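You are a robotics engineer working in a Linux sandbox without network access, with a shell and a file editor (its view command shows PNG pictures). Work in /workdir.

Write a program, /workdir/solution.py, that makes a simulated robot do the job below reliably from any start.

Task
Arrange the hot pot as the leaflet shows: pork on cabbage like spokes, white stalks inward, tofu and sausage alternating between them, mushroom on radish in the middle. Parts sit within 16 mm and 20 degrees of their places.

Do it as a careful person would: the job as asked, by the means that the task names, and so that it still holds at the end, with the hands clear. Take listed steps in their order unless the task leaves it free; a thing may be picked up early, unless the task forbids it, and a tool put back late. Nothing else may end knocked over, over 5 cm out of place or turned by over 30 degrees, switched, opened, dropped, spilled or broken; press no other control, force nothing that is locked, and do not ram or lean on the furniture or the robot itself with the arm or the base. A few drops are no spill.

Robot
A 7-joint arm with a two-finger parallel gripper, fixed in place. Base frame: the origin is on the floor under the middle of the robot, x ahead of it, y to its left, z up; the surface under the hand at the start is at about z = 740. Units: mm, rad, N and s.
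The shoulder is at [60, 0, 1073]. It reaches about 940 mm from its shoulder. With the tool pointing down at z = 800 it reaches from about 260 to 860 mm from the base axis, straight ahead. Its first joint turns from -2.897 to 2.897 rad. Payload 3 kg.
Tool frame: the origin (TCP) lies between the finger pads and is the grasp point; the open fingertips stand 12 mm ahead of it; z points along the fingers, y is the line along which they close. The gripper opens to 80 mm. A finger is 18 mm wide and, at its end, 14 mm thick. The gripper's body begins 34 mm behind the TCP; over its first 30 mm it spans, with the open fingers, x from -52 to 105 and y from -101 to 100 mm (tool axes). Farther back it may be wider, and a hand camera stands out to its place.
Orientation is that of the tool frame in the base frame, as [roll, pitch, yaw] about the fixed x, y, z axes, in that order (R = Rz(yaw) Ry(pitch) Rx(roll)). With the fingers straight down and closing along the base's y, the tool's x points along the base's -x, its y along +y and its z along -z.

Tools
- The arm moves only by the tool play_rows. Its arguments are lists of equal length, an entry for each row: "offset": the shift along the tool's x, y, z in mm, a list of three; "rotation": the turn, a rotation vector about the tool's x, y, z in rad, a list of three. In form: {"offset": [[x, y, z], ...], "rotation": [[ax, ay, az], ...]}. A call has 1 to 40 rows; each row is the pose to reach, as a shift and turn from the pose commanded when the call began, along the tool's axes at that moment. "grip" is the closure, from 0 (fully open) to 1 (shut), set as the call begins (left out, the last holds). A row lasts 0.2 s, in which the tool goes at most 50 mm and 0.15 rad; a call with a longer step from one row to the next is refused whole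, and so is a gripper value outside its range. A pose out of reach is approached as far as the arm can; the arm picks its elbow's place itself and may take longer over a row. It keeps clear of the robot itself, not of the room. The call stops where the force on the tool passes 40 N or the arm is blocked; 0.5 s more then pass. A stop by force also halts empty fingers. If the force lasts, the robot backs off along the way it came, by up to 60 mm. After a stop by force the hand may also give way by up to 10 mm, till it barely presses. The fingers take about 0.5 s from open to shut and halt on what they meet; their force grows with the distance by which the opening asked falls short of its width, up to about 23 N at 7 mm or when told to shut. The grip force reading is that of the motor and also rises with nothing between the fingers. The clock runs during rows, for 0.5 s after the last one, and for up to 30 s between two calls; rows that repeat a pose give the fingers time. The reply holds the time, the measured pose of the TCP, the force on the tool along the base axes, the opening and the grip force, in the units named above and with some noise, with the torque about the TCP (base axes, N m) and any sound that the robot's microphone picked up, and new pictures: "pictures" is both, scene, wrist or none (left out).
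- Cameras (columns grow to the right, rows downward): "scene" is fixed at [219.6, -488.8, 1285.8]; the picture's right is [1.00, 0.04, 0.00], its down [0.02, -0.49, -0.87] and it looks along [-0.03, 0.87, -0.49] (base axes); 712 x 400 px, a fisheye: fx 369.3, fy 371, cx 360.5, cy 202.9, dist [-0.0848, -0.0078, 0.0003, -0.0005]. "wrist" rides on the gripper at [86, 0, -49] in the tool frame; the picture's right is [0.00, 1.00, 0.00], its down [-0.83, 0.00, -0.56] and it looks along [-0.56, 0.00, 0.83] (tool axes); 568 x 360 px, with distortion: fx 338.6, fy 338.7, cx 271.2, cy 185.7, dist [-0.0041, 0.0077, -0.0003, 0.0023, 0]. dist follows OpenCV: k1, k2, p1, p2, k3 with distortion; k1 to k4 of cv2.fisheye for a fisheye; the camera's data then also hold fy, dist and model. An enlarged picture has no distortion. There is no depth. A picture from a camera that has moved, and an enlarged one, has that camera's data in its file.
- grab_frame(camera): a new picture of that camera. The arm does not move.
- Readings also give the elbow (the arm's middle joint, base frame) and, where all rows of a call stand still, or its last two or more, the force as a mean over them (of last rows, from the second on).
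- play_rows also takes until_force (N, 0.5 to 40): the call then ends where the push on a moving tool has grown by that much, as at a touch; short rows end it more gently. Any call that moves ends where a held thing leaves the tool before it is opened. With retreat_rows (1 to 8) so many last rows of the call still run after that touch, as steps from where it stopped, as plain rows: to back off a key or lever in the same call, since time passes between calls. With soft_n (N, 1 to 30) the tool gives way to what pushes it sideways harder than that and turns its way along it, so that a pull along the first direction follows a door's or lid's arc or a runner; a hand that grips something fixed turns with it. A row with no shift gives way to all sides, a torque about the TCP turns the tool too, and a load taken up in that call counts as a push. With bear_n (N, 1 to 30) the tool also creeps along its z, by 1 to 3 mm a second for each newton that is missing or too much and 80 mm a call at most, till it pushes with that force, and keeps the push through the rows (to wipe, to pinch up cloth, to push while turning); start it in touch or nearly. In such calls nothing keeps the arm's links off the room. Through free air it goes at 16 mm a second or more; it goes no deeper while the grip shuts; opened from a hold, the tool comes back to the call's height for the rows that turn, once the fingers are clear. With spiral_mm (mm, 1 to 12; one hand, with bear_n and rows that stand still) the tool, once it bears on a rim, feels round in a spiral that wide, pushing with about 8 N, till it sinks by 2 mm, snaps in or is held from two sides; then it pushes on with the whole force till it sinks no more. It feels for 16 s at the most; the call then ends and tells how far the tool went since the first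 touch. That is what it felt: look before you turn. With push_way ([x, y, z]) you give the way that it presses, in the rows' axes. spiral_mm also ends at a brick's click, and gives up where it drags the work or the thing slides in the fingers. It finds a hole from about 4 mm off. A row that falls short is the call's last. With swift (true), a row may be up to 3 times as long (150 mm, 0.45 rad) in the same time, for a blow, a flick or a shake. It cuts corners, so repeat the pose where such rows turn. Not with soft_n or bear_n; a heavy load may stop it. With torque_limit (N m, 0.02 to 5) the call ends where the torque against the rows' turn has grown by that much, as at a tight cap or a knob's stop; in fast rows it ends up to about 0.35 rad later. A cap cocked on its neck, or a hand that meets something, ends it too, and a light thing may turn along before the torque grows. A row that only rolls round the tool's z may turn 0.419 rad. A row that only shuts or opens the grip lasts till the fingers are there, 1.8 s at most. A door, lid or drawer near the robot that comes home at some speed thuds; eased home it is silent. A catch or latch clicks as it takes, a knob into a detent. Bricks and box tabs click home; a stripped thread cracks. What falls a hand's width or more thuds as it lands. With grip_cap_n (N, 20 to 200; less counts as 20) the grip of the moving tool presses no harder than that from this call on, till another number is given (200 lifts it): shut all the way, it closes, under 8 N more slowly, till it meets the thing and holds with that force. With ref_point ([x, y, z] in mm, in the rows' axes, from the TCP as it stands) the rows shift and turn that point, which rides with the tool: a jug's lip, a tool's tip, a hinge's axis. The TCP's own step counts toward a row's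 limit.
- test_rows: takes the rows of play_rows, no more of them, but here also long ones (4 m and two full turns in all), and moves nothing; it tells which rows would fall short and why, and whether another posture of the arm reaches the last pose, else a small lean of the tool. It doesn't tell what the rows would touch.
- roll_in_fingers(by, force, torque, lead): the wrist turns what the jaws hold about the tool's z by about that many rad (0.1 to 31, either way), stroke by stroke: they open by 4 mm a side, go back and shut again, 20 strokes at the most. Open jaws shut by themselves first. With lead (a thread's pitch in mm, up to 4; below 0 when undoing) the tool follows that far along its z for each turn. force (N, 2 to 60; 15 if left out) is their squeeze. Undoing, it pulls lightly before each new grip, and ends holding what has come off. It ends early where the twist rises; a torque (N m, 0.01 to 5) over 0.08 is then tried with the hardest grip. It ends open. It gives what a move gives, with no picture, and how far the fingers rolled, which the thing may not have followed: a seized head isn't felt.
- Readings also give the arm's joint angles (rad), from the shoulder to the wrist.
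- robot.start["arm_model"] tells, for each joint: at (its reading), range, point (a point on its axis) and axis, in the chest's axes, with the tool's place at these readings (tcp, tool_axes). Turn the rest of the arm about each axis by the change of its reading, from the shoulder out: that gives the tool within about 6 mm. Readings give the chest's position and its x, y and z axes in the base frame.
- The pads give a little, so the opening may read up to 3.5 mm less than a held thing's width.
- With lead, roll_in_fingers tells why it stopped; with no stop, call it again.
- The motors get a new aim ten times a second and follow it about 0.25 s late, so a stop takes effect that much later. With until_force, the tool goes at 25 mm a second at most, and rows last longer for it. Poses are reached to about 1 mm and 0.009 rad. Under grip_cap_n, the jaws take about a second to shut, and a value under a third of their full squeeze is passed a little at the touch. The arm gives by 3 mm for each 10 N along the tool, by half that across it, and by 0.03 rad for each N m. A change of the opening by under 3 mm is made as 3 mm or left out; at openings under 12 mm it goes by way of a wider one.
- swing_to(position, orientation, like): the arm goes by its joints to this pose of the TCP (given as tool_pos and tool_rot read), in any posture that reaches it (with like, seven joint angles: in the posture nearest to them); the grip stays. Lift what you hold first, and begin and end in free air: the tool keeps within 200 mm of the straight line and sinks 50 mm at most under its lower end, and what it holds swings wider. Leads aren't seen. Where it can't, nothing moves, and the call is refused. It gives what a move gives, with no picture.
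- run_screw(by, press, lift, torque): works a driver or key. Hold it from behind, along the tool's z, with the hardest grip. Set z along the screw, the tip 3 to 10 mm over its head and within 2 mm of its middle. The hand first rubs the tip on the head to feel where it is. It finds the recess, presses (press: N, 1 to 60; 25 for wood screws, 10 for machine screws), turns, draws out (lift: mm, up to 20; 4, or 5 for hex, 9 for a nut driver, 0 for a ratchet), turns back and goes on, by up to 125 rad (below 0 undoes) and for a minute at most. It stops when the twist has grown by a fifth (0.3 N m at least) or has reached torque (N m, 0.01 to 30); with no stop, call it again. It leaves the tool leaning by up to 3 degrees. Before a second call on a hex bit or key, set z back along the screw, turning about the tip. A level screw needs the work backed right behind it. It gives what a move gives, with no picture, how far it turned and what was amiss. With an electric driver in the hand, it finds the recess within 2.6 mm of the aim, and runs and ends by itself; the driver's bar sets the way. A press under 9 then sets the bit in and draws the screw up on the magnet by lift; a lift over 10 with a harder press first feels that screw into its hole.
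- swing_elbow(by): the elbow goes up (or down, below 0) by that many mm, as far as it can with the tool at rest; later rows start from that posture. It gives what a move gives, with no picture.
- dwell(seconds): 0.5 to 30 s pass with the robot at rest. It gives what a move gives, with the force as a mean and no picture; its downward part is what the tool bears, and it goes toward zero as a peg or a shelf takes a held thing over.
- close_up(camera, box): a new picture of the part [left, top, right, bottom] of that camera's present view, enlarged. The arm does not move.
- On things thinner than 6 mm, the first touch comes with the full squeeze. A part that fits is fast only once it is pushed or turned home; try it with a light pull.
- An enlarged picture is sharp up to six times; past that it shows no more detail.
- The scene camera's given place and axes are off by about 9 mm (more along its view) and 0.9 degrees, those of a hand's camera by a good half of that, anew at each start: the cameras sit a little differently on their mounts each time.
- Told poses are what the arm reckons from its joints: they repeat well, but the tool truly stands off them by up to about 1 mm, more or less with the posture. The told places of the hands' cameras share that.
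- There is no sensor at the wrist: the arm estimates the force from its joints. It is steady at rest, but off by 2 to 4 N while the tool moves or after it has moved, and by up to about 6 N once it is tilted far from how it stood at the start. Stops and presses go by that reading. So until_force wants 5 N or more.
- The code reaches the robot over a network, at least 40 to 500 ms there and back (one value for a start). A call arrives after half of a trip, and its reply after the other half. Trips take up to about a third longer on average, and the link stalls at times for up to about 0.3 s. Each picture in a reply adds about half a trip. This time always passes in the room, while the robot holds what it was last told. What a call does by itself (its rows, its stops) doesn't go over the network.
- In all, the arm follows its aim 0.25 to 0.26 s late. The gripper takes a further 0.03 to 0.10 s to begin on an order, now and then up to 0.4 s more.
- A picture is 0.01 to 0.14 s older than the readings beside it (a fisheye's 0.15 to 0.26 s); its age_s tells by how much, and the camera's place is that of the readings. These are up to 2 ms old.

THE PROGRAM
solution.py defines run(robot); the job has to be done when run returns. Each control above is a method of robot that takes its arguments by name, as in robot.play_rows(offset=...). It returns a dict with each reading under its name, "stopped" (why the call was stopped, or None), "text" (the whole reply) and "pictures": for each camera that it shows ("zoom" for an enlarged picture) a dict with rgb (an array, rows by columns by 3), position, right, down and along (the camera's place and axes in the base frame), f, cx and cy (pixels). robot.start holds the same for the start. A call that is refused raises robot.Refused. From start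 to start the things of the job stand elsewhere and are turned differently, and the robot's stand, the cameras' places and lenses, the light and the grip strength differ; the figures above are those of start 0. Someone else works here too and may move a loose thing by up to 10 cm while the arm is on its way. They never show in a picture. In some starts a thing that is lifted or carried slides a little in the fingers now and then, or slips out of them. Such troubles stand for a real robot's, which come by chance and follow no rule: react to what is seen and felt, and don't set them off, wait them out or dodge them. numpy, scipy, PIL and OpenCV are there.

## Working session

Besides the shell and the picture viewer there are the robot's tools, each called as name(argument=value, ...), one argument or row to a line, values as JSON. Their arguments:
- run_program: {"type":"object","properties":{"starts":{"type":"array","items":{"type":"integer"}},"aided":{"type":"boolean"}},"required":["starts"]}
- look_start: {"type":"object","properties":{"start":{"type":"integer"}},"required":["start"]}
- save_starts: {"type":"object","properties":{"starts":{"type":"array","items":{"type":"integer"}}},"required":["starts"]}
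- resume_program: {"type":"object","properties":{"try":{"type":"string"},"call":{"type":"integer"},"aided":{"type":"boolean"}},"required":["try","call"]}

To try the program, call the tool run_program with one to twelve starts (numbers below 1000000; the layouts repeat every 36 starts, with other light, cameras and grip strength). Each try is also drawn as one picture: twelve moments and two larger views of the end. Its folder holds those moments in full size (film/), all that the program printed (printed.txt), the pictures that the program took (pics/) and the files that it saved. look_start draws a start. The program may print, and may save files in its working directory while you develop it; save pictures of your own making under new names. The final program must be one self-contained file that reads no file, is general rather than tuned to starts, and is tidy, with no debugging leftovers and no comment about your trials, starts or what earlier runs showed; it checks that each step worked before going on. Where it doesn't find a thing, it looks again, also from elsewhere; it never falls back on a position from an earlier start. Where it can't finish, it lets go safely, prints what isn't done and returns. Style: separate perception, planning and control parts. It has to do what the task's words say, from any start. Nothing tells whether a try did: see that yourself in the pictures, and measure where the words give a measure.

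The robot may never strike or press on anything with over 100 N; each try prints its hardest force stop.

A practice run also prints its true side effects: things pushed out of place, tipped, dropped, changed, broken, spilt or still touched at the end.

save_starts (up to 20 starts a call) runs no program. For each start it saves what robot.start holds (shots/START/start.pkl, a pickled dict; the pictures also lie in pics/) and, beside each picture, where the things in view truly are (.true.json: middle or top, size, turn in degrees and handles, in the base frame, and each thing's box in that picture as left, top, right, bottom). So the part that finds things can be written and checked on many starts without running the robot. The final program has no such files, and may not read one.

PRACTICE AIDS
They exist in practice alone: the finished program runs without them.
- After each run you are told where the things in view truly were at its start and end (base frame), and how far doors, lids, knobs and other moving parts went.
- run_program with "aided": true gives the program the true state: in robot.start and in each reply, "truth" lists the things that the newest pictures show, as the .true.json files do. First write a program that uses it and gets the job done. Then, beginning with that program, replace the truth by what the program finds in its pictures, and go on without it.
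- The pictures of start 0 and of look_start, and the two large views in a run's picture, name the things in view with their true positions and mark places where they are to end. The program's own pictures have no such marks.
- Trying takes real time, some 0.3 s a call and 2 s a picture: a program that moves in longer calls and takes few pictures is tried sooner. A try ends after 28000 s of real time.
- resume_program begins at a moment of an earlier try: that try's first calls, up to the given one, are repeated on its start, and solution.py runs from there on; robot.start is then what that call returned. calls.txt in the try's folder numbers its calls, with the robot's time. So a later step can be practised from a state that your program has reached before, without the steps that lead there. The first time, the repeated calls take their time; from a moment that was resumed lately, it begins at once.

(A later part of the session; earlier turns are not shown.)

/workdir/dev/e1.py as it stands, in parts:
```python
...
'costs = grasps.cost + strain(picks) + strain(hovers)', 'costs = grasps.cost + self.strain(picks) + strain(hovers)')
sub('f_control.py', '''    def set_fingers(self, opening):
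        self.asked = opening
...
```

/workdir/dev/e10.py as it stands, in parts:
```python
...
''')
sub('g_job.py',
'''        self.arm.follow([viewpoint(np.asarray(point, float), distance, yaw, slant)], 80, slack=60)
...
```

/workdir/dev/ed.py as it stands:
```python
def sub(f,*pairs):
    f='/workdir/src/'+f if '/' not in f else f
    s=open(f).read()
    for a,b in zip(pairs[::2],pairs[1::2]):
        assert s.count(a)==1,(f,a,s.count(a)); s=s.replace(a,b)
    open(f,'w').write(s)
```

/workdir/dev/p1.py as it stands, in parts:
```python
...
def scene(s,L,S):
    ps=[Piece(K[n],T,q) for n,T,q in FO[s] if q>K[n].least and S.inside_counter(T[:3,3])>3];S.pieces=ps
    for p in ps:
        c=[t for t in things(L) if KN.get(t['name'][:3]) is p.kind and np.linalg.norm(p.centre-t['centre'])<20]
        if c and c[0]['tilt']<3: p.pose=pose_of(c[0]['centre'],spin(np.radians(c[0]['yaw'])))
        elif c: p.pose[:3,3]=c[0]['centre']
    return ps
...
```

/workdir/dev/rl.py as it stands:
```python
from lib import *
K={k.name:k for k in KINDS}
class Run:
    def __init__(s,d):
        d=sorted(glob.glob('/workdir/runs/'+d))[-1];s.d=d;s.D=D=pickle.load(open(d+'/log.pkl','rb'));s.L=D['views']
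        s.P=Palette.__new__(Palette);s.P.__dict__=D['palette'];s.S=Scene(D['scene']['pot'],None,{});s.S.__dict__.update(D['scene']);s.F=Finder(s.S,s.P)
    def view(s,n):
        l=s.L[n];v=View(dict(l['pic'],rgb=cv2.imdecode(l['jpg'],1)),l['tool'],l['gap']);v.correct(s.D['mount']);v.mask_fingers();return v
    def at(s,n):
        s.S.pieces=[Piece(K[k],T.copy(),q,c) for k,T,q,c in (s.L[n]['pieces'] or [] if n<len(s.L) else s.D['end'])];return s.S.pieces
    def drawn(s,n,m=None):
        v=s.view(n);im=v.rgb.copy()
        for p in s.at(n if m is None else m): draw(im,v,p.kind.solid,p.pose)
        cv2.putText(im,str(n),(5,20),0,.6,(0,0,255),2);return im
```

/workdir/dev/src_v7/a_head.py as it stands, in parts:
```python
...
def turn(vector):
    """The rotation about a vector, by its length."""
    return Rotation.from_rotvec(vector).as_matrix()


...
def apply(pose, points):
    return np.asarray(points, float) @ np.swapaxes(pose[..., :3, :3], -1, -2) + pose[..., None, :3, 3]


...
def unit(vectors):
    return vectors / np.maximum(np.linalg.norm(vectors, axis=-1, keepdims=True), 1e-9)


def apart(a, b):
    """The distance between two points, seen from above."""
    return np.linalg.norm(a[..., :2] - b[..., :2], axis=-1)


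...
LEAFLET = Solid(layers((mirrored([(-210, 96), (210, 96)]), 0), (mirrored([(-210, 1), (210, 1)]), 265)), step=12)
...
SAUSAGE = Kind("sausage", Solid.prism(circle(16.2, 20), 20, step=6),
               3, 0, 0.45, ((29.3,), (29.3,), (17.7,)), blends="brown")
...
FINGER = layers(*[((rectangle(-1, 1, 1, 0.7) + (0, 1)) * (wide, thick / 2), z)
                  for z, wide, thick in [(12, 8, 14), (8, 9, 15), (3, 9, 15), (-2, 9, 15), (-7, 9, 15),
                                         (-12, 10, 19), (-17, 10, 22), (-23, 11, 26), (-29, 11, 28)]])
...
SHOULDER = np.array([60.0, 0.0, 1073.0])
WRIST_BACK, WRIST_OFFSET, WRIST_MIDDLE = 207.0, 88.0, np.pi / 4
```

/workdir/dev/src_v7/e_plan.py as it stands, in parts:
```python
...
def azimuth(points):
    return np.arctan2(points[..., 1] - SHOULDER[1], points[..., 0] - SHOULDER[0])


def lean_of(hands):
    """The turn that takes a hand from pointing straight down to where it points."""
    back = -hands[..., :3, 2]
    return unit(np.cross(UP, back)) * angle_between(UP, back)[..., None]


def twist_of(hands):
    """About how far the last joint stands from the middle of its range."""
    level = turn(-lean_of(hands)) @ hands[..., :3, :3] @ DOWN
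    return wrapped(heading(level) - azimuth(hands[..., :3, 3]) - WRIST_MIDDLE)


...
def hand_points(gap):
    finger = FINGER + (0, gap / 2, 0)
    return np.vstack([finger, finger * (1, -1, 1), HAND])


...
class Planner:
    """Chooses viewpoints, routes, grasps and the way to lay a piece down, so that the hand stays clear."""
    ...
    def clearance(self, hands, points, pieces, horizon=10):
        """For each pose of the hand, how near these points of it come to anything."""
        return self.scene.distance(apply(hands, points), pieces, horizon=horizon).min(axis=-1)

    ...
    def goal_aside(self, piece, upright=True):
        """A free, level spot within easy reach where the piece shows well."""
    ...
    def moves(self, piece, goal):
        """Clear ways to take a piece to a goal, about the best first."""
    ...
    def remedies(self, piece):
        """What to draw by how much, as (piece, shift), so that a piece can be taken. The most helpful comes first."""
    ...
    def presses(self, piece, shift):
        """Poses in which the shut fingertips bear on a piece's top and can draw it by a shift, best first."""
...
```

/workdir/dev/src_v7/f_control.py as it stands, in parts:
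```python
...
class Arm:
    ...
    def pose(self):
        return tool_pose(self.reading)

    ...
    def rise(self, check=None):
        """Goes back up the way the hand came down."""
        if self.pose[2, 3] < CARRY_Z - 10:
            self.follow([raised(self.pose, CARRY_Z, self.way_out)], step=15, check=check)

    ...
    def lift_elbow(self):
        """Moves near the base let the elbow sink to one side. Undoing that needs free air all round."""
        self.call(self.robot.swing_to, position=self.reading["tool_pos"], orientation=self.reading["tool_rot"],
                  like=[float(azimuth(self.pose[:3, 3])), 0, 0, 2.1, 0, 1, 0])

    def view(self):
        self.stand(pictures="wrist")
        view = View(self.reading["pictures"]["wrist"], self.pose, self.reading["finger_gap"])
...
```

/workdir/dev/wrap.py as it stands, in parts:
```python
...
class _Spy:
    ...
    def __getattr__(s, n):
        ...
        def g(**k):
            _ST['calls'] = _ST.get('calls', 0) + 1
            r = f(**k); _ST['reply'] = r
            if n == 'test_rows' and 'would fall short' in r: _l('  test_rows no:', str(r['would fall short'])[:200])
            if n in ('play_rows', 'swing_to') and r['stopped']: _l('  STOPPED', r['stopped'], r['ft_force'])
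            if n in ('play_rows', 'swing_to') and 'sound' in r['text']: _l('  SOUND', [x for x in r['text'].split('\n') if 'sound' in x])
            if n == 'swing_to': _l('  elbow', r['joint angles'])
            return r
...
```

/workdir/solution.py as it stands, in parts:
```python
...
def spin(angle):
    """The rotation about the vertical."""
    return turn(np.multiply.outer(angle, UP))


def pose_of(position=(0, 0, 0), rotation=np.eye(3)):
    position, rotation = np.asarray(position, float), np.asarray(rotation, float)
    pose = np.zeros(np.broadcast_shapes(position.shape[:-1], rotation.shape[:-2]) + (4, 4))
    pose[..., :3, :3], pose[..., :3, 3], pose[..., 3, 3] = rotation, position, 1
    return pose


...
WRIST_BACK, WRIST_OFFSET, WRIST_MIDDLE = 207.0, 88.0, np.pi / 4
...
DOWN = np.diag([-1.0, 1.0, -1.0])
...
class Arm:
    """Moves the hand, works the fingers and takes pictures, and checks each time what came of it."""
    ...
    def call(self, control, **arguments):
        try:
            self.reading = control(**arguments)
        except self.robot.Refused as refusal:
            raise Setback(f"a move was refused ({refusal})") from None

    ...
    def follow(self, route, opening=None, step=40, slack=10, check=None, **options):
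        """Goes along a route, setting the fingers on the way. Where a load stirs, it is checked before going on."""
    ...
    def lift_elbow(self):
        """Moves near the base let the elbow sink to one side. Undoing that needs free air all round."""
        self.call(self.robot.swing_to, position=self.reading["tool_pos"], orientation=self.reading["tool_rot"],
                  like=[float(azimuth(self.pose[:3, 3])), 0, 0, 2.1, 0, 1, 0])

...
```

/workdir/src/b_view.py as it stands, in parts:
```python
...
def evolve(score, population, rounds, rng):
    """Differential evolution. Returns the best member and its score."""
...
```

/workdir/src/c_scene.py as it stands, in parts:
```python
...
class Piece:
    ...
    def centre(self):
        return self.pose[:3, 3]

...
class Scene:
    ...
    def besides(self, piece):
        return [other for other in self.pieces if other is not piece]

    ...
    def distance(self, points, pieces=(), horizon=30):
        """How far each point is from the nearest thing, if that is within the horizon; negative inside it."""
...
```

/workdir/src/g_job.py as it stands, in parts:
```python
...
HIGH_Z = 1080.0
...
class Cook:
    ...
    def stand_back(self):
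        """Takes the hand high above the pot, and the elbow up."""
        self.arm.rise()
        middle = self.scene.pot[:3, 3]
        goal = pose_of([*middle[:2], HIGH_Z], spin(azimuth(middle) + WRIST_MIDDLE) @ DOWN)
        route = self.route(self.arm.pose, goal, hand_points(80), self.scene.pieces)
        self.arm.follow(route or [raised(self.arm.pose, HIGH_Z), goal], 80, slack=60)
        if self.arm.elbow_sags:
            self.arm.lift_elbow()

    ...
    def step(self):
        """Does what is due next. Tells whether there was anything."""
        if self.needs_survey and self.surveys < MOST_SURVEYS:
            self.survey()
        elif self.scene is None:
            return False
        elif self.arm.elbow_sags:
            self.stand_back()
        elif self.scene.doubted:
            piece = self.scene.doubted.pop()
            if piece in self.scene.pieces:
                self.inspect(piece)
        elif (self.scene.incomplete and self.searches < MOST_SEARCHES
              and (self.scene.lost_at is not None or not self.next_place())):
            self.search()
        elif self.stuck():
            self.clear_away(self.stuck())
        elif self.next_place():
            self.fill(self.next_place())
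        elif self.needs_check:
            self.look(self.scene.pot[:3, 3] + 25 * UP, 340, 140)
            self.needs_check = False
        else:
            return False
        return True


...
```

```bash
cd /workdir; head -c 5000 runs/046_start61/log.txt; echo; echo ....; tail -c 1500 runs/046_start61/log.txt; echo; head -c 1500 runs/046_start25/log.txt; grep -n -A3 -B6 STOPPED runs/046_start25/log.txt | cut -c1-220
```

```text
  51.1 bearings [-3.3 -3.3 -3.1] [0.2 0.4 0.3] [494.4 340.2] 43.3 cab(322,531,760 y-97 t0 q0.91) cab(230,379,757 y123 t24 q0.88) cab(292,438,757 y125 t15 q0.88) cab(167,485,760 y140 t0 q0.87) cab(209,650,760 y42 t0 q0.82) cab(261,598,760 y38 t0 q0.76) por(592,40,758 y65 t0 q0.83) por(549,96,758 y-153 t0 q0.81) por(701,18,758 y-62 t0 q0.79) por(656,163,758 y47 t0 q0.78) por(677,-67,752 y134 t19 q0.76) por(727,152,758 y30 t0 q0.74) rad(371,741,749 y-100 t0 q0.90) mus(287,703,761 y12 t0 q0.53) tof(810,108,764 y44 t0 q0.98) tof(705,212,764 y-131 t0 q0.96) tof(887,98,757 y176 t17 q0.80) sau(783,200,762 y-53 t0 q0.82) sau(752,314,757 y80 t36 q0.72) sau(852,278,750 y-21 t0 q0.65)
  51.1 FILL radish in the middle try 0 call 30 cpu 23
  79.8   look [14, 15] *rad(370,741,749 y75 t0 q1.00)d1
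  79.8   move g [-0.6  0.   7.7] op 72 lean 15/14 tw -0.7/-0.7 to [494.4 340.3 756.6] r 803
  92.5   down [0.  0.8 0.3] F [1.0, 0.1, 0.8] grip 72.0 0.1 q3 0.4
  94.1   fingers 51.5 -> 53.4 15.1N
 104.5   down [-0.5 -0.1  0.5] F [0.8, 0.5, -0.1] grip 53.4 15.1 q3 0.2
 105.5   fingers 62.5 -> 62.3 0.1N
 113.5   look [18, 19] *rad(493,340,755 y-11 t0 q1.10)d2
 113.5 FILL cabbage at 0 degrees try 0 call 57 cpu 29
 121.3   look [20, 21] *cab(321,531,760 y-97 t0 q0.96)d1
 121.3   move g [0. 0. 7.] op 58 lean 0/0 tw -0.4/2.4 to [557.  400.4 755. ] r 592
 131.4   down [-0.2 -0.3  0.2] F [0.0, -0.5, 1.3] grip 58.0 0.1 q3 0.5
 133.0   fingers 34.5 -> 36.6 17.0N
 144.9   down [ 0.5 -0.6  0.1] F [0.1, -1.5, 0.6] grip 36.3 17.0 q3 0.8
 145.7   fingers 48.5 -> 48.3 0.2N
 151.7   elbow [-0.298, 0.003, 0.965, 2.044, -0.007, 1.093, -0.782]
 154.8   elbow [-0.297, 0.014, 0.965, 2.035, -0.012, 1.103, -0.778]
 157.7   elbow [-0.297, 0.014, 0.965, 2.035, -0.012, 1.103, -0.778]
 160.6   elbow [-0.297, 0.014, 0.965, 2.035, -0.012, 1.103, -0.778]
 163.5   elbow [-0.297, 0.014, 0.965, 2.035, -0.012, 1.103, -0.778]
 166.5   elbow [-0.297, 0.014, 0.965, 2.035, -0.012, 1.103, -0.778]
 169.4   elbow [-0.297, 0.014, 0.965, 2.035, -0.012, 1.103, -0.778]
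 172.4   elbow [-0.297, 0.014, 0.965, 2.035, -0.012, 1.103, -0.778]
 175.3   elbow [-0.297, 0.014, 0.965, 2.035, -0.012, 1.103, -0.778]
 178.2   elbow [-0.297, 0.014, 0.965, 2.035, -0.012, 1.103, -0.778]
 181.2   elbow [-0.297, 0.014, 0.965, 2.035, -0.012, 1.103, -0.778]
 184.1   elbow [-0.297, 0.014, 0.965, 2.035, -0.012, 1.103, -0.778]
 187.0   elbow [-0.297, 0.014, 0.965, 2.035, -0.012, 1.103, -0.778]
 189.9   elbow [-0.297, 0.014, 0.965, 2.035, -0.012, 1.103, -0.778]
 192.8   elbow [-0.297, 0.014, 0.965, 2.035, -0.012, 1.103, -0.778]
 195.7   elbow [-0.297, 0.014, 0.965, 2.035, -0.012, 1.103, -0.778]
 198.7   elbow [-0.297, 0.014, 0.965, 2.035, -0.012, 1.103, -0.778]
 201.6   elbow [-0.297, 0.014, 0.965, 2.035, -0.012, 1.103, -0.778]
 204.5   elbow [-0.297, 0.014, 0.965, 2.035, -0.012, 1.103, -0.778]
 207.4   elbow [-0.297, 0.014, 0.965, 2.035, -0.012, 1.103, -0.778]
 210.3   elbow [-0.297, 0.014, 0.965, 2.035, -0.012, 1.103, -0.778]
 213.3   elbow [-0.297, 0.014, 0.965, 2.035, -0.012, 1.103, -0.778]
 216.2   elbow [-0.297, 0.014, 0.965, 2.035, -0.012, 1.103, -0.778]
 219.1   elbow [-0.297, 0.014, 0.965, 2.035, -0.012, 1.103, -0.778]
 222.0   elbow [-0.297, 0.014, 0.965, 2.035, -0.012, 1.103, -0.778]
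 224.9   elbow [-0.297, 0.014, 0.965, 2.035, -0.012, 1.103, -0.778]
 227.9   elbow [-0.297, 0.014, 0.965, 2.035, -0.012, 1.103, -0.778]
 230.8   elbow [-0.297, 0.014, 0.965, 2.035, -0.012, 1.103, -0.778]
 233.7   elbow [-0.297, 0.014, 0.965, 2.035, -0.012, 1.103, -0.778]
 236.6   elbow [-0.297, 0.014, 0.965, 2.035, -0.012, 1.103, -0.778]
 239.5   elbow [-0.297, 0.014, 0.965, 2.035, -0.012, 1.103, -0.778]
 242.4   elbow [-0.297, 0.014, 0.965, 2.035, -0.012, 1.103, -0.778]
 245.4   elbow [-0.297, 0.014, 0.965, 2.035, -0.012, 1.103, -0.778]
 248.3   elbow [-0.297, 0.014, 0.965, 2.035, -0.012, 1.103, -0.778]
 251.3   elbow [-0.297, 0.014, 0.965, 2.035, -0.012, 1.103, -0.778]
 254.2   elbow [-0.297, 0.014, 0.965, 2.035, -0.012, 1.103, -0.778]
 257.1   elbow [-0.297, 0.014, 0.965, 2.035, -0.012, 1.103, -0.778]
 260.1   elbow [-0.297, 0.014, 0.965, 2.035, -0.012, 1.103, -0.778]
 263.0   elbow [-0.297, 0.014, 0.965, 2.035, -0.012, 1.103, -0.778]
 265.9   elbow [-0.297, 0.014, 0.965, 2.035, -0.012, 1.103, -0.778]
 268.8   elbow [-0.297, 0.014, 0.965, 2.035, -0.012, 1.103, -0.778]
 271.7   elbow [-0.297, 0.014, 0.965, 2.035, -0.012, 1.103, -0.778]
 274.6   elbow [-0.297, 0.014, 0.965, 2.035, -0.012, 1.103, -0.778]
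 277.6   elbow [-0.297, 0.014, 0.965, 2.035, -0.012, 1.103, -0.778]
 280.4   elbow [-0.297, 0.014, 0.965, 2.035, -0.012, 1.103, -0.778]
 283.4   elbow [-0.297, 0.014, 0.965, 2.035, -0.012, 1.103, -0.778]
 286.3   elbow [-0.297, 0.014, 0.965, 2.035, -0.012, 1.103, -0.778]
 289.2   elbow [-0.297, 0.014, 0.965, 2.035, -0.012, 1.103, -0.778]
 292.1   elbow [-0.297, 0.014, 0.965, 2.035, -0.012, 1.103, -0.778]
 295.0   elbow [-0.297, 0.014, 0.965, 2.035, -0.012, 1.103, -0.778]
 297.9   elbow [-0.297, 0.014, 0.965, 2.0
....
-0.297, 0.014, 0.965, 2.035, -0.012, 1.103, -0.778]
 984.8   elbow [-0.297, 0.014, 0.965, 2.035, -0.012, 1.103, -0.778]
 987.7   elbow [-0.297, 0.014, 0.965, 2.035, -0.012, 1.103, -0.778]
 990.6   elbow [-0.297, 0.014, 0.965, 2.035, -0.012, 1.103, -0.778]
 993.6   elbow [-0.297, 0.014, 0.965, 2.035, -0.012, 1.103, -0.778]
 996.5   elbow [-0.297, 0.014, 0.965, 2.035, -0.012, 1.103, -0.778]
 999.5   elbow [-0.297, 0.014, 0.965, 2.035, -0.012, 1.103, -0.778]
1002.4   elbow [-0.297, 0.014, 0.965, 2.035, -0.012, 1.103, -0.778]
1005.3   elbow [-0.297, 0.014, 0.965, 2.035, -0.012, 1.103, -0.778]
1008.2   elbow [-0.297, 0.014, 0.965, 2.035, -0.012, 1.103, -0.778]
1011.1   elbow [-0.297, 0.014, 0.965, 2.035, -0.012, 1.103, -0.778]
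1014.1   elbow [-0.297, 0.014, 0.965, 2.035, -0.012, 1.103, -0.778]
1017.0   elbow [-0.297, 0.014, 0.965, 2.035, -0.012, 1.103, -0.778]
1019.0 END cpu 35 cab(558,400,755 y40 t0 q0.96) cab(230,379,757 y123 t24 q0.88) cab(292,438,757 y125 t15 q0.88) cab(167,485,760 y140 t0 q0.87) cab(209,650,760 y42 t0 q0.82) cab(259,598,760 y41 t0 q0.97) por(592,40,758 y65 t0 q0.83) por(549,96,758 y-153 t0 q0.81) por(701,18,758 y-62 t0 q0.79) por(656,163,758 y47 t0 q0.78) por(677,-67,752 y134 t19 q0.76) por(727,152,758 y30 t0 q0.74) rad(493,340,755 y-11 t0 q1.10) mus(287,703,763 y52 t7 q0.72) tof(810,108,764 y44 t0 q0.98) tof(705,212,764 y-131 t0 q0.96) tof(887,98,757 y176 t17 q0.80) sau(783,200,762 y-53 t0 q0.82) sau(752,314,757 y80 t36 q0.72) sau(852,278,750 y-21 t0 q0.65)

  42.3 bearings [-0.2 -1.3  6.5] [ 0.3  0.4 -0.2] [495.1 341.2] 43.6 cab(324,532,760 y-97 t0 q0.92) cab(294,440,758 y127 t17 q0.90) cab(231,380,757 y125 t25 q0.90) cab(210,652,760 y42 t0 q0.85) cab(168,486,760 y141 t0 q0.83) cab(261,599,760 y40 t0 q0.78) por(702,19,758 y-63 t0 q0.87) por(593,41,758 y66 t0 q0.80) por(657,165,758 y46 t0 q0.79) por(550,97,758 y-153 t0 q0.77) por(728,153,758 y30 t0 q0.76) por(678,-67,746 y135 t0 q0.74) rad(373,743,749 y57 t0 q0.82) mus(288,705,761 y166 t0 q0.59) tof(811,110,764 y133 t0 q0.96) tof(706,214,764 y-131 t0 q0.95) tof(888,99,758 y-5 t17 q0.87) sau(784,201,762 y-179 t0 q0.81) sau(754,315,756 y-14 t32 q0.74) sau(853,279,750 y-58 t0 q0.65)
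  42.3 FILL radish in the middle try 0 call 24 cpu 26
  73.2   look [11, 12] *rad(371,741,749 y-74 t0 q0.93)d2
  73.2   move g [ 0.6 -0.3  7.7] op 72 lean 15/14 tw -0.6/1.8 to [495.1 341.2 756.6] r 803
  84.1   down [ 0.7 -0.1 -0.1] F [1.0, 0.0, 1.6] grip 72.0 0.1 q3 0.4
  85.4   fingers 51.5 -> 53.8 10.5N
  97.4   down [ 1.  -0.1  0.7] F [0.3, -1.1, 0.6] grip 53.8 10.4 q3 0.8
  98.4   fingers 62.5 -> 62.8 0.0N
 103.8   elbow [0.086, 0.019, 0.579, 2.028, -0.007, 1.103, -0.78]
 112.2   look [15, 16] *rad(497,342,755 y37 t0 q0.94)d2
 112.2 FILL cabbage at 0 degrees try 0 call 54 cpu 30
 119.7   look [17, 18] *cab(322,531,760 y-96 t0 q0.93)d2
 119.7   move g [0. 0. 7.] op 58 lean 0/0 tw -0.4/2.4 to [557.7 401.8 755.1] r 592
 130.8   down [ 0.1 -0.2 -0.1] F [0.4, -0.9, 1.6] grip 56.9 0.1 q3 0.4
 132.3   fing75- 459.2 FILL sausage at 330 degrees try 0 call 276 cpu 72
76- 467.9   look [65, 66] *sau(754,315,754 y3 t26 q0.74)d2
77- 467.9   move g [ 0.6  0.2 14.2] op 48 lean 11/9 tw -0.8/-0.1 to [595.4 362.4 758.9] r 757
78- 480.6   down [0.  0.3 0.3] F [1.6, 0.4, 1.1] grip 47.0 0.1 q3 -0.1
79- 481.9   fingers 29.3 -> 31.5 10.6N
80- 487.1   IN HAND 68 [ -1.4  -0.2 -10. ] 10.9
81: 491.1   STOPPED stopped in row 5: the force on the tool changed by as much as was asked; the commanded pose now lies on the row's line, as far along as the tool got [2.8, -2.5, 1.3]
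82- 492.7 SETBACK follow the hand ended 13 mm short (stopped in row 5: the force on the tool changed by as much as was asked; the commanded pose now lies on the row's line, as far along as the tool got)
83- 492.7   BRING BACK
84: 499.0   STOPPED stopped in row 7: the force on the tool changed by as much as was asked; the commanded pose now lies on the row's line, as far along as the tool got [1.8, -1.8, 0.2]
85- 500.9   down [0.4 0.  9.4] F [1.8, -1.8, 0.2] grip 31.1 9.0 q3 -0.1
86- 501.7   fingers 38.9 -> 39.2 0.0N
87- 509.6   look [69, 70] *sau(753,315,756 y-30 t24 q0.83)d2
```

View /workdir/runs/046_start61/film.png

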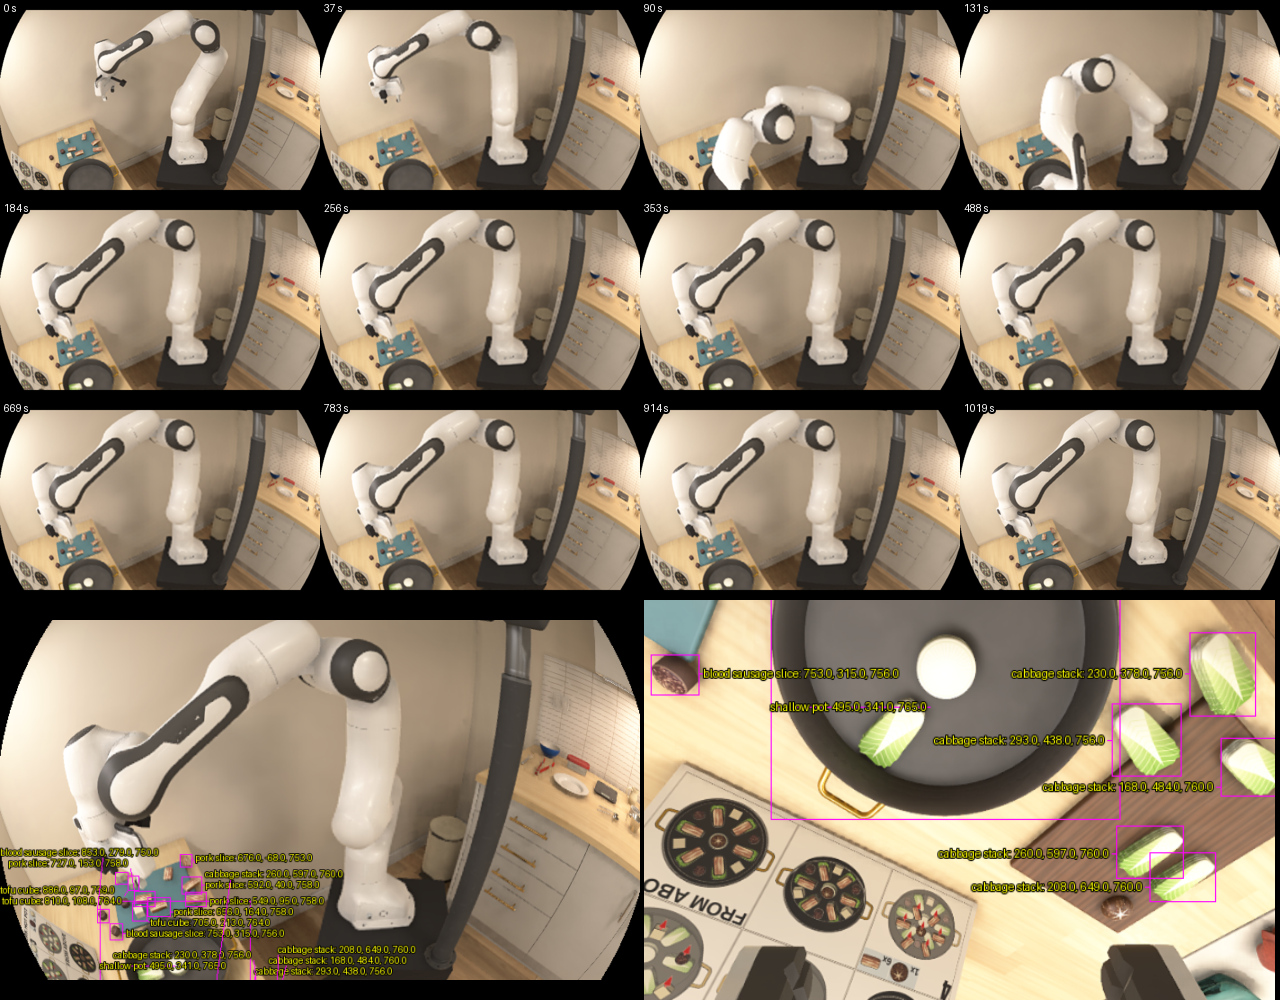

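```bash
cd /workdir; for d in runs/03[4-7]_* runs/043_* runs/046_*; do grep -h "  elbow" $d/log.txt | head -5 | sed "s/.*\[//; s/\]//; s|^|$(basename $d), |"; done > /tmp/el.txt; wc -l /tmp/el.txt; python3 - <<'E'
import numpy as np
R=[l.strip().split(', ') for l in open('/tmp/el.txt')]
A=np.array([[float(x) for x in r[1:]] for r in R])
for lo in np.arange(-.6,.3,.05):
    m=(A[:,1]>=lo)&(A[:,1]<lo+.05)
    if m.any(): print('%.2f'%lo,m.sum(),'q3',np.round(np.sort(abs(A[m,2]))[[0,m.sum()//2,-1]],2),'q4 %.2f'%A[m,3].mean())
E
```

```text
140 /tmp/el.txt
-0.55 30 q3 [0.46 0.47 0.5 ] q4 2.50
-0.50 3 q3 [0.45 0.46 0.47] q4 2.50
-0.35 31 q3 [0.56 0.57 0.62] q4 2.34
-0.30 14 q3 [0.34 0.57 0.68] q4 2.31
-0.25 10 q3 [0.64 0.67 0.68] q4 2.25
-0.20 11 q3 [0.23 0.51 0.65] q4 2.22
-0.15 2 q3 [0.43 0.47 0.47] q4 2.19
-0.10 10 q3 [0.23 0.66 0.76] q4 2.13
-0.05 4 q3 [0.21 0.67 0.71] q4 2.09
0.00 19 q3 [0.39 0.75 0.96] q4 2.02
0.10 1 q3 [0.74 0.74 0.74] q4 1.95
0.15 5 q3 [0.56 0.65 0.66] q4 1.85
```

```bash
cd /workdir; cat src/*.py > solution.py; cat >> solution.py <<'E'


def run(robot):
    np.set_printoptions(suppress=True, precision=2)
    arm = Arm(robot)
    q = lambda: np.array(arm.reading["joint angles"]).round(2).tolist()
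    print("start", q())
    az = 0.665
    def at(r, z, a=az): return pose_of([60 + r * np.cos(a), r * np.sin(a), z], spin(a + WRIST_MIDDLE) @ DOWN)
    for r in (552, 430, 650):
        arm.follow([at(300, 950, 1.3), at(600, 950, 1.3), at(r, 1080)], 80, slack=99)
        a = q(); arm.lift_elbow(); b = q()
        try: arm.call(robot.swing_elbow, by=150); c = q()
        except Setback as e: c = e
        print(r, a[:3], "swing_to", b[:3], "swing_elbow", c, arm.reading["time_s"], arm.reading["stopped"])
        arm.follow([at(300, 950, 1.3), at(600, 950, 1.3), at(r, 1080)], 80, slack=99)
        a = q()
        try: arm.call(robot.swing_elbow, by=150); c = q()
        except Setback as e: c = e
        print(r, a[:3], "only swing_elbow", c, arm.reading["time_s"])
    print(arm.reading["text"][:600])
E
```

```text
(no output)
```

run_program(
  starts=[61],
  aided=true,
)

```text
start 61: the program ran to its end; ended at 54 s after 21 calls; force stops 0; side effects: none; picture: runs/047_start61/film.png
truly, at the start (base frame, mm): shallow pot middle [495.0, 341.0, 765.0], turned 44.0 degrees; cabbage stack middle [293.0, 438.0, 756.0], turned 126.0 degrees; pork slice middle [549.0, 95.0, 758.0], turned -154.0 degrees; tofu cube middle [705.0, 213.0, 764.0], turned -42.0 degrees; cabbage stack middle [168.0, 484.0, 760.0], turned 140.0 degrees; pork slice middle [592.0, 40.0, 758.0], turned 65.0 degrees; tofu cube middle [886.0, 97.0, 759.0], turned 175.0 degrees; cabbage stack middle [230.0, 378.0, 756.0], turned 125.0 degrees; pork slice middle [676.0, -68.0, 753.0], turned 133.0 degrees; tofu cube middle [810.0, 108.0, 764.0], turned -47.0 degrees; cabbage stack middle [208.0, 649.0, 760.0], turned 47.0 degrees; pork slice middle [656.0, 164.0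, 758.0], turned 46.0 degrees; blood sausage slice middle [753.0, 315.0, 756.0], turned 14.0 degrees; cabbage stack middle [260.0, 597.0, 760.0], turned 44.0 degrees; pork slice middle [727.0, 153.0, 758.0], turned 29.0 degrees; blood sausage slice middle [853.0, 279.0, 750.0], turned -132.0 degrees
truly, at the end (base frame, mm): shallow pot middle [495.0, 341.0, 765.0], turned 44.0 degrees; cabbage stack middle [293.0, 438.0, 756.0], turned 126.0 degrees; pork slice middle [549.0, 95.0, 758.0], turned -154.0 degrees; tofu cube middle [705.0, 213.0, 764.0], turned -42.0 degrees; cabbage stack middle [168.0, 484.0, 760.0], turned 140.0 degrees; pork slice middle [592.0, 40.0, 758.0], turned 65.0 degrees; tofu cube middle [886.0, 97.0, 759.0], turned 175.0 degrees; cabbage stack middle [230.0, 378.0, 756.0], turned 125.0 degrees; pork slice middle [676.0, -68.0, 753.0], turned 133.0 degrees; tofu cube middle [810.0, 108.0, 764.0], turned -47.0 degrees; cabbage stack middle [208.0, 649.0, 760.0], turned 47.0 degrees; pork slice middle [656.0, 164.0, 758.0], turned 46.0 degrees; blood sausage slice middle [753.0, 315.0, 756.0], turned 14.0 degrees; cabbage stack middle [260.0, 597.0, 760.0], turned 44.0 degrees; pork slice middle [727.0, 153.0, 758.0], turned 29.0 degrees; blood sausage slice middle [853.0, 279.0, 750.0], turned -132.0 degrees
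start [-0.06, -0.46, -0.01, 2.53, -0.01, 1.07, -0.07]
552 [0.19, 0.01, 0.47] swing_to [0.19, 0.01, 0.47] swing_elbow [0.19, 0.01, 0.47, 2.03, -0.0, 1.1, -0.78] 10.5 None
552 [0.14, 0.01, 0.53] only swing_elbow [0.14, 0.01, 0.53, 2.03, -0.01, 1.1, -0.78] 18.1
430 [0.11, -0.43, 0.51] swing_to [1.04, -0.39, -0.35] swing_elbow [1.04, -0.39, -0.35, 2.43, -0.15, 1.08, -0.65] 28.1 None
430 [1.08, -0.39, -0.38] only swing_elbow [1.08, -0.39, -0.38, 2.42, -0.17, 1.09, -0.64] 35.3
650 [1.07, 0.33, -0.47] swing_to [0.12, 0.36, 0.63] swing_elbow [0.55, 0.3, 0.13, 1.64, -0.04, 1.2, -0.76] 45.9 None
650 [0.5, 0.31, 0.18] only swing_elbow [0.5, 0.3, 0.18, 1.64, -0.06, 1.2, -0.75] 54.2
time_s: 54.2
tool_pos: [570.8, 399.9, 1080.0]
tool_rot: [-3.14, 0.002, -1.689]
ft_force: [0.0, 0.4, 1.1]
moment: [-0.14, -0.17, -0.17]
finger_gap: 80.0
gripper_force: 0.0
joint angles: [0.504, 0.305, 0.183, 1.642, -0.059, 1.196, -0.75]
elbow: [203.8, 97.0, 1350.1]
out of reach, approached as far as the arm can: row 1
chest position: [-0.1, -0.1, 1073.0]
chest axes: [[1.0, 0.0, 0.0], [0.0, 1.0, 0.0], [0.0, 0.0, 1.0]]
```

```bash
cd /workdir/dev; cat > e11.py <<'E'
from ed import sub
sub('f_control.py',
'''        """Moves near the base let the elbow sink to one side. Undoing that needs free air all round."""
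        self.call(self.robot.swing_to, position=self.reading["tool_pos"], orientation=self.reading["tool_rot"],
                  like=[float(azimuth(self.pose[:3, 3])), 0, 0, 2.1, 0, 1, 0])
''',
'''        """Moves near the base let the elbow sink to one side. Undoing that needs free air all round."""
        self.call(self.robot.swing_elbow, by=200)
        if self.elbow_sags:
            self.call(self.robot.swing_to, position=self.reading["tool_pos"], orientation=self.reading["tool_rot"],
                      like=[float(azimuth(self.pose[:3, 3])), 0.3, 0, 1.65, 0, 1.2, -WRIST_MIDDLE])
''')
sub('g_job.py',
'''        """Takes the hand high above the pot, and the elbow up."""
        self.arm.rise()
        middle = self.scene.pot[:3, 3]
        goal = pose_of([*middle[:2], HIGH_Z], spin(azimuth(middle) + WRIST_MIDDLE) @ DOWN)
''',
'''        """Takes the hand high above the pot's far side, where the upper arm leans forward, and the elbow up."""
        self.arm.rise()
        bearing = azimuth(self.scene.pot[:3, 3])
        goal = pose_of([*(SHOULDER + 650 * spin(bearing)[:, 0])[:2], HIGH_Z], spin(bearing + WRIST_MIDDLE) @ DOWN)
''',
'''        """Does what is due next. Tells whether there was anything."""
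        if self.needs_survey''',
'''        """Does what is due next. Tells whether there was anything."""
        if self.scene and self.arm.elbow_sags:
            with contextlib.suppress(Setback):
                self.stand_back()
        if self.needs_survey''',
'''        elif self.arm.elbow_sags:
            self.stand_back()
''', '')
E
python3 e11.py; sed -i "s/if n == 'swing_to': _l('  elbow', r\['joint angles'\])/if n in ('swing_to', 'swing_elbow'): _l('  elbow', n, r['joint angles'])/" wrap.py
cd ..; cat > dev/r3.py <<'E'
from rl import *
R=Run('046_start30');S=R.S;ps=R.at(14);PL=Planner(S)
s=min((p for p in ps if p.kind is SAUSAGE),key=lambda p:apart(p.centre,np.array([820,313])))
print([ (p.kind.name[:3],p.centre.round()) for p in ps if apart(p.centre,np.array([901,335]))<200], (np.linalg.inv(S.counter)@S.leaflet)[:2,3])
S.pieces=[p for p in ps if p.kind is not SAUSAGE or p is s]
def reach(h):
    axis = h[..., :3, 2]; flange = h[..., :3, 3] - WRIST_BACK * axis - SHOULDER
    outward = unit(np.cross(axis, np.cross(flange * (1, 1, 0), axis)))
    return np.linalg.norm(flange - WRIST_OFFSET * outward, axis=-1)
az=azimuth(np.array([901,335]))
for r in (885,890,895,900,905,910,915,920,930):
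    s.pose=pose_of([60+r*np.cos(az),r*np.sin(az),750]);s.setbacks=1
    t=time.time();m=next(PL.moves(s,PL.goal_aside(s)),None)
    rem=PL.remedies(s);h=next(PL.presses(s,rem[0][1]),None) if rem else None
    print(r,'move',m and (reach(m.pick).round(),np.linalg.norm(lean_of(m.pick)).round(2)),'rem',len(rem),rem and rem[0][1],'press',h is not None and (reach(h).round(),np.linalg.norm(lean_of(h)).round(2),twist_of(h).round(1)),'leaf',LEAFLET.distance(S.leaflet,s.centre).round(),round(time.time()-t))
E
export OMP_NUM_THREADS=1 OPENBLAS_NUM_THREADS=1; python3 dev/r3.py
```

```text
[('sau', array([912., 220., 756.])), ('sau', array([841., 238., 750.])), ('sau', array([819., 314., 750.]))] [ 13.16 284.74]
885 move None rem 14 [-25.  -43.3   0. ] press (np.float64(712.0), np.float64(0.5), np.float64(0.1)) leaf 76.0 4
890 move None rem 17 [-25.  -43.3   0. ] press False leaf 78.0 3
895 move None rem 20 [-25.  -43.3   0. ] press False leaf 80.0 3
900 move None rem 19 [-25.  -43.3   0. ] press False leaf 82.0 3
905 move None rem 16 [-25.  -43.3   0. ] press False leaf 84.0 3
910 move None rem 11 [-25.  -43.3   0. ] press False leaf 86.0 3
915 move None rem 9 [-25.  -43.3   0. ] press False leaf 88.0 3
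920 move None rem 9 [-25.  -43.3   0. ] press False leaf 90.0 3
930 move None rem 9 [-25.  -43.3   0. ] press False leaf 94.0 3
```

```bash
cd /workdir; cat > dev/r4.py <<'E'
from rl import *
R=Run('046_start30');S=R.S;ps=R.at(14);PL=Planner(S)
s=min((p for p in ps if p.kind is SAUSAGE),key=lambda p:apart(p.centre,np.array([820,313])))
S.pieces=[p for p in ps if p.kind is not SAUSAGE or p is s]
def reach(h):
    axis = h[..., :3, 2]; flange = h[..., :3, 3] - WRIST_BACK * axis - SHOULDER
    outward = unit(np.cross(axis, np.cross(flange * (1, 1, 0), axis)))
    return np.linalg.norm(flange - WRIST_OFFSET * outward, axis=-1)
rng=np.random.default_rng(0)
for az in (azimuth(np.array([901,335])),azimuth(np.array([901,150]))):
  for gap in (0,80):
    for r in (905,930):
        s.pose=pose_of([60+r*np.cos(az),r*np.sin(az),750]);others=S.besides(s);pts=hand_points(gap)
        def hands(x):
            Rm=spin(az)@turn(x[:,[0,1,2]]*(1,1,0))@spin(x[:,2])@DOWN
            out=[]
            best=None
            tips=[apply(pose_of(rotation=Rm),FINGER[FINGER[:,2]>7]*(1,sg,1)+(0,sg*gap/2,0)) for sg in (1,-1)]
            tip=np.where((x[:,3]>0)[:,None,None],tips[0],tips[1]) if gap else np.concatenate(tips,1)
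            low=tip[np.arange(len(x)),tip[...,2].argmin(1)]
            spot=s.centre+(0,0,10)-11*spin(az)[:,0]
            return pose_of(spot-low,Rm)
        def score(x):
            h=hands(x);c=PL.clearance(h,pts,others)
            return -reach(h)-10*np.maximum(3-c,0)-100*np.maximum(abs(twist_of(h))-2.6,0)
        x=rng.uniform(-1,1,(3000,4))*(1.3,1.4,3.2,1);x=x[np.argsort(-score(x))[:60]]
        b,v=evolve(score,x,60,rng);h=hands(b[None])[0]
        print('az %.0f'%np.degrees(az),gap,r,'reach %.1f'%reach(h),b,'lean %.2f tw %.1f'%(np.linalg.norm(lean_of(h)),twist_of(h)),'clear',PL.clearance(h[None],pts,others))
E
export OMP_NUM_THREADS=1 OPENBLAS_NUM_THREADS=1; time python3 dev/r4.py
```

```text
az 22 0 905 reach 723.1 [-0.02 -0.71  2.13 -0.13] lean 0.71 tw 1.3 clear [3.]
az 22 0 930 reach 745.7 [ 0.05 -0.73  2.3   4.04] lean 0.73 tw 1.5 clear [3.]
az 22 80 905 reach 708.9 [-0.12 -0.82  3.   -0.59] lean 0.83 tw 2.3 clear [2.99]
az 22 80 930 reach 735.0 [-0.1  -0.77  3.02 -1.05] lean 0.78 tw 2.3 clear [4.51]
az 10 0 905 reach 710.4 [-0.38 -0.88  2.8   0.18] lean 0.96 tw 2.0 clear [3.09]
az 10 0 930 reach 733.7 [-0.39 -0.89  2.73  1.54] lean 0.97 tw 2.0 clear [3.07]
az 10 80 905 reach 691.7 [-0.57 -0.79  2.54 -0.67] lean 0.98 tw 1.8 clear [3.16]
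az 10 80 930 reach 716.4 [-0.59 -0.81  2.64 -0.34] lean 1.00 tw 1.9 clear [3.14]
real	0m9.648s
user	0m9.157s
sys	0m0.440s
```

```bash
cd /workdir; for f in runs/0[1-4]*/log.txt; do n=$(grep -c "DRAW True" $f); [ $n -gt 0 ] && echo -n "$(dirname $f | cut -c6-):$n "; done; echo; cat dev/x_slip.py; grep -h -B3 -A2 "DRAW True" runs/03[4-7]*/log.txt runs/043*/log.txt | cut -c1-170 | head -40
```

```text
015_start3:8 015_start8:7 016_start0:3 016_start5:1 016_start6:7 017_start4:3 018_start6:3 019_start10:11 019_start12:6 019_start9:4 034_start51:1 034_start72:1 035_start109:4 035_start110:1 035_start123:1 035_start124:1 036_start145:5 037_start144:7 037_start146:1 037_start159:3 
_f0 = Arm.follow; _rg = np.random.default_rng(int(_time.time()) % 1000)
def _f1(s, route, opening=None, step=40, slack=10, check=None, **o):
    c = _ST['cook']
    if check is not None and step == 40 and _sys._getframe(1).f_code.co_name == 'bring' and apart(s.pose[:3, 3], route[-1][:3, 3]) > 60 and _ST.get('drops', 0) < 6 and _rg.random() < 0.35:
        _ST['drops'] = _ST.get('drops', 0) + 1
        T = trail([s.pose, *route], 8, 0.1); r = apart(T[:, :3, 3], c.scene.pot[:3, 3])
        k = _rg.choice(np.nonzero(r < max(200, r.min() + 1))[0])
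        _f0(s, list(T[:k + 1][::-1][::4][::-1]), check=check)
        a = s.asked; s.stand(grip=1 - min(a + 12, 80) / 80); s.stand(grip=1 - a / 80); _l('  DROPPED at r %.0f' % r[k], s.pose[:3, 3])
        check()
    return _f0(s, route, opening, step, slack, check, **o)
Arm.follow = _f1
1189.9   LOOSEN por(908,204,756 y-92 t87 q0.73) 0
1204.9   down [-0.6  0.4 -0.8] F [1.0, -0.5, 0.0] grip 0.0 29.5 q3 0.4
1218.7   drag [-43.3  25.    0. ] [-17.3  10.    0. ] [-18.   10.5  -8.2] F [1.7, -1.2, -0.7]
1220.0   DRAW True por(908,204,756 y-92 t87 q0.73) [-43.3  25.    0. ]
1230.3   look [155, 156] *por(904,210,746 y86 t0 q0.87)d17
1230.3 FILL pork at 0 degrees try 5 call 701 cpu 265
--
 396.9   LOOSEN cab(580,188,760 y-2 t0 q0.95) 0
 410.0   down [-0.2 -0.9 -0.4] F [-1.3, -1.4, 0.1] grip 0.0 26.6 q3 0.0
 429.5   drag [-43.3 -25.    0. ] [-43.3 -25.    0. ] [-41.6 -24.9  -0.6] F [1.0, 1.8, 5.1]
 431.0   DRAW True cab(580,188,760 y-2 t0 q0.95) [-43.3 -25.    0. ]
 437.6   look [52, 53] *cab(538,164,760 y-0 t0 q1.04)d1
 437.6 FILL cabbage at 120 degrees try 1 call 237 cpu 91
--
 954.6   LOOSEN por(719,10,759 y-44 t24 q0.70) 0
 966.2   down [0.5 0.2 0.7] F [0.9, -0.7, 0.7] grip 0.0 15.0 q3 -0.4
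 977.7   drag [-15.   0.   0.] [-0.  0.  0.] [ 0.5  0.2 -8. ] F [-0.3, -0.5, 2.5]
 979.0   DRAW True por(719,10,759 y-44 t24 q0.70) [-15.   0.   0.]
 985.0   look [131, 132] *por(725,4,756 y-42 t20 q0.68)d9
 985.0 FILL pork at 0 degrees try 2 call 595 cpu 181
--
 995.2   LOOSEN por(725,4,756 y-42 t19 q0.69) 1
1005.1   down [ 0.7 -0.5  0.3] F [-0.7, -0.3, 1.3] grip 0.0 20.7 q3 -0.4
1017.0   drag [-15.   0.   0.] [-15.   0.   0.] [-13.7  -0.2  -4.8] F [1.0, -0.6, 4.4]
1018.6   DRAW True por(725,4,756 y-42 t19 q0.69) [-15.   0.   0.]
1024.8   look [135, 136] *por(715,1,759 y-42 t28 q0.70)d6
1024.8 FILL pork at 0 degrees try 3 call 627 cpu 189
--
1033.5   LOOSEN por(714,0,758 y-41 t23 q0.68) 2
1042.5   down [-0.5  0.   0.5] F [-0.4, -1.0, 0.7] grip 0.0 18.4 q3 -0.4
1056.7   drag [-15.   0.   0.] [-15.   0.   0.] [-14.1   0.1  -7.7] F [1.3, -0.1, 4.4]
1058.3   DRAW True por(714,0,758 y-41 t23 q0.68) [-15.   0.   0.]
1064.2   look [139, 140] *por(709,-6,758 y-41 t22 q0.67)d12
1064.2 FILL pork at 0 degrees try 4 call 662 cpu 195
--
1073.0   LOOSEN por(709,-6,758 y-40 t23 q0.69) 3
1083.9   down [ 0.3 -0.1  0.4] F [0.7, 0.1, -0.7] grip 0.0 19.5 q3 -0.4
1096.6   drag [-15.   0.   0.] [-15.   0.   0.] [-14.6   0.4  -6.8] F [0.4, -0.8, 1.9]
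1098.0   DRAW True por(709,-6,758 y-40 t23 q0.69) [-15.   0.   0.]
1103.9   look [143, 144] *por(698,-8,758 y-40 t0 q0.72)d4
```

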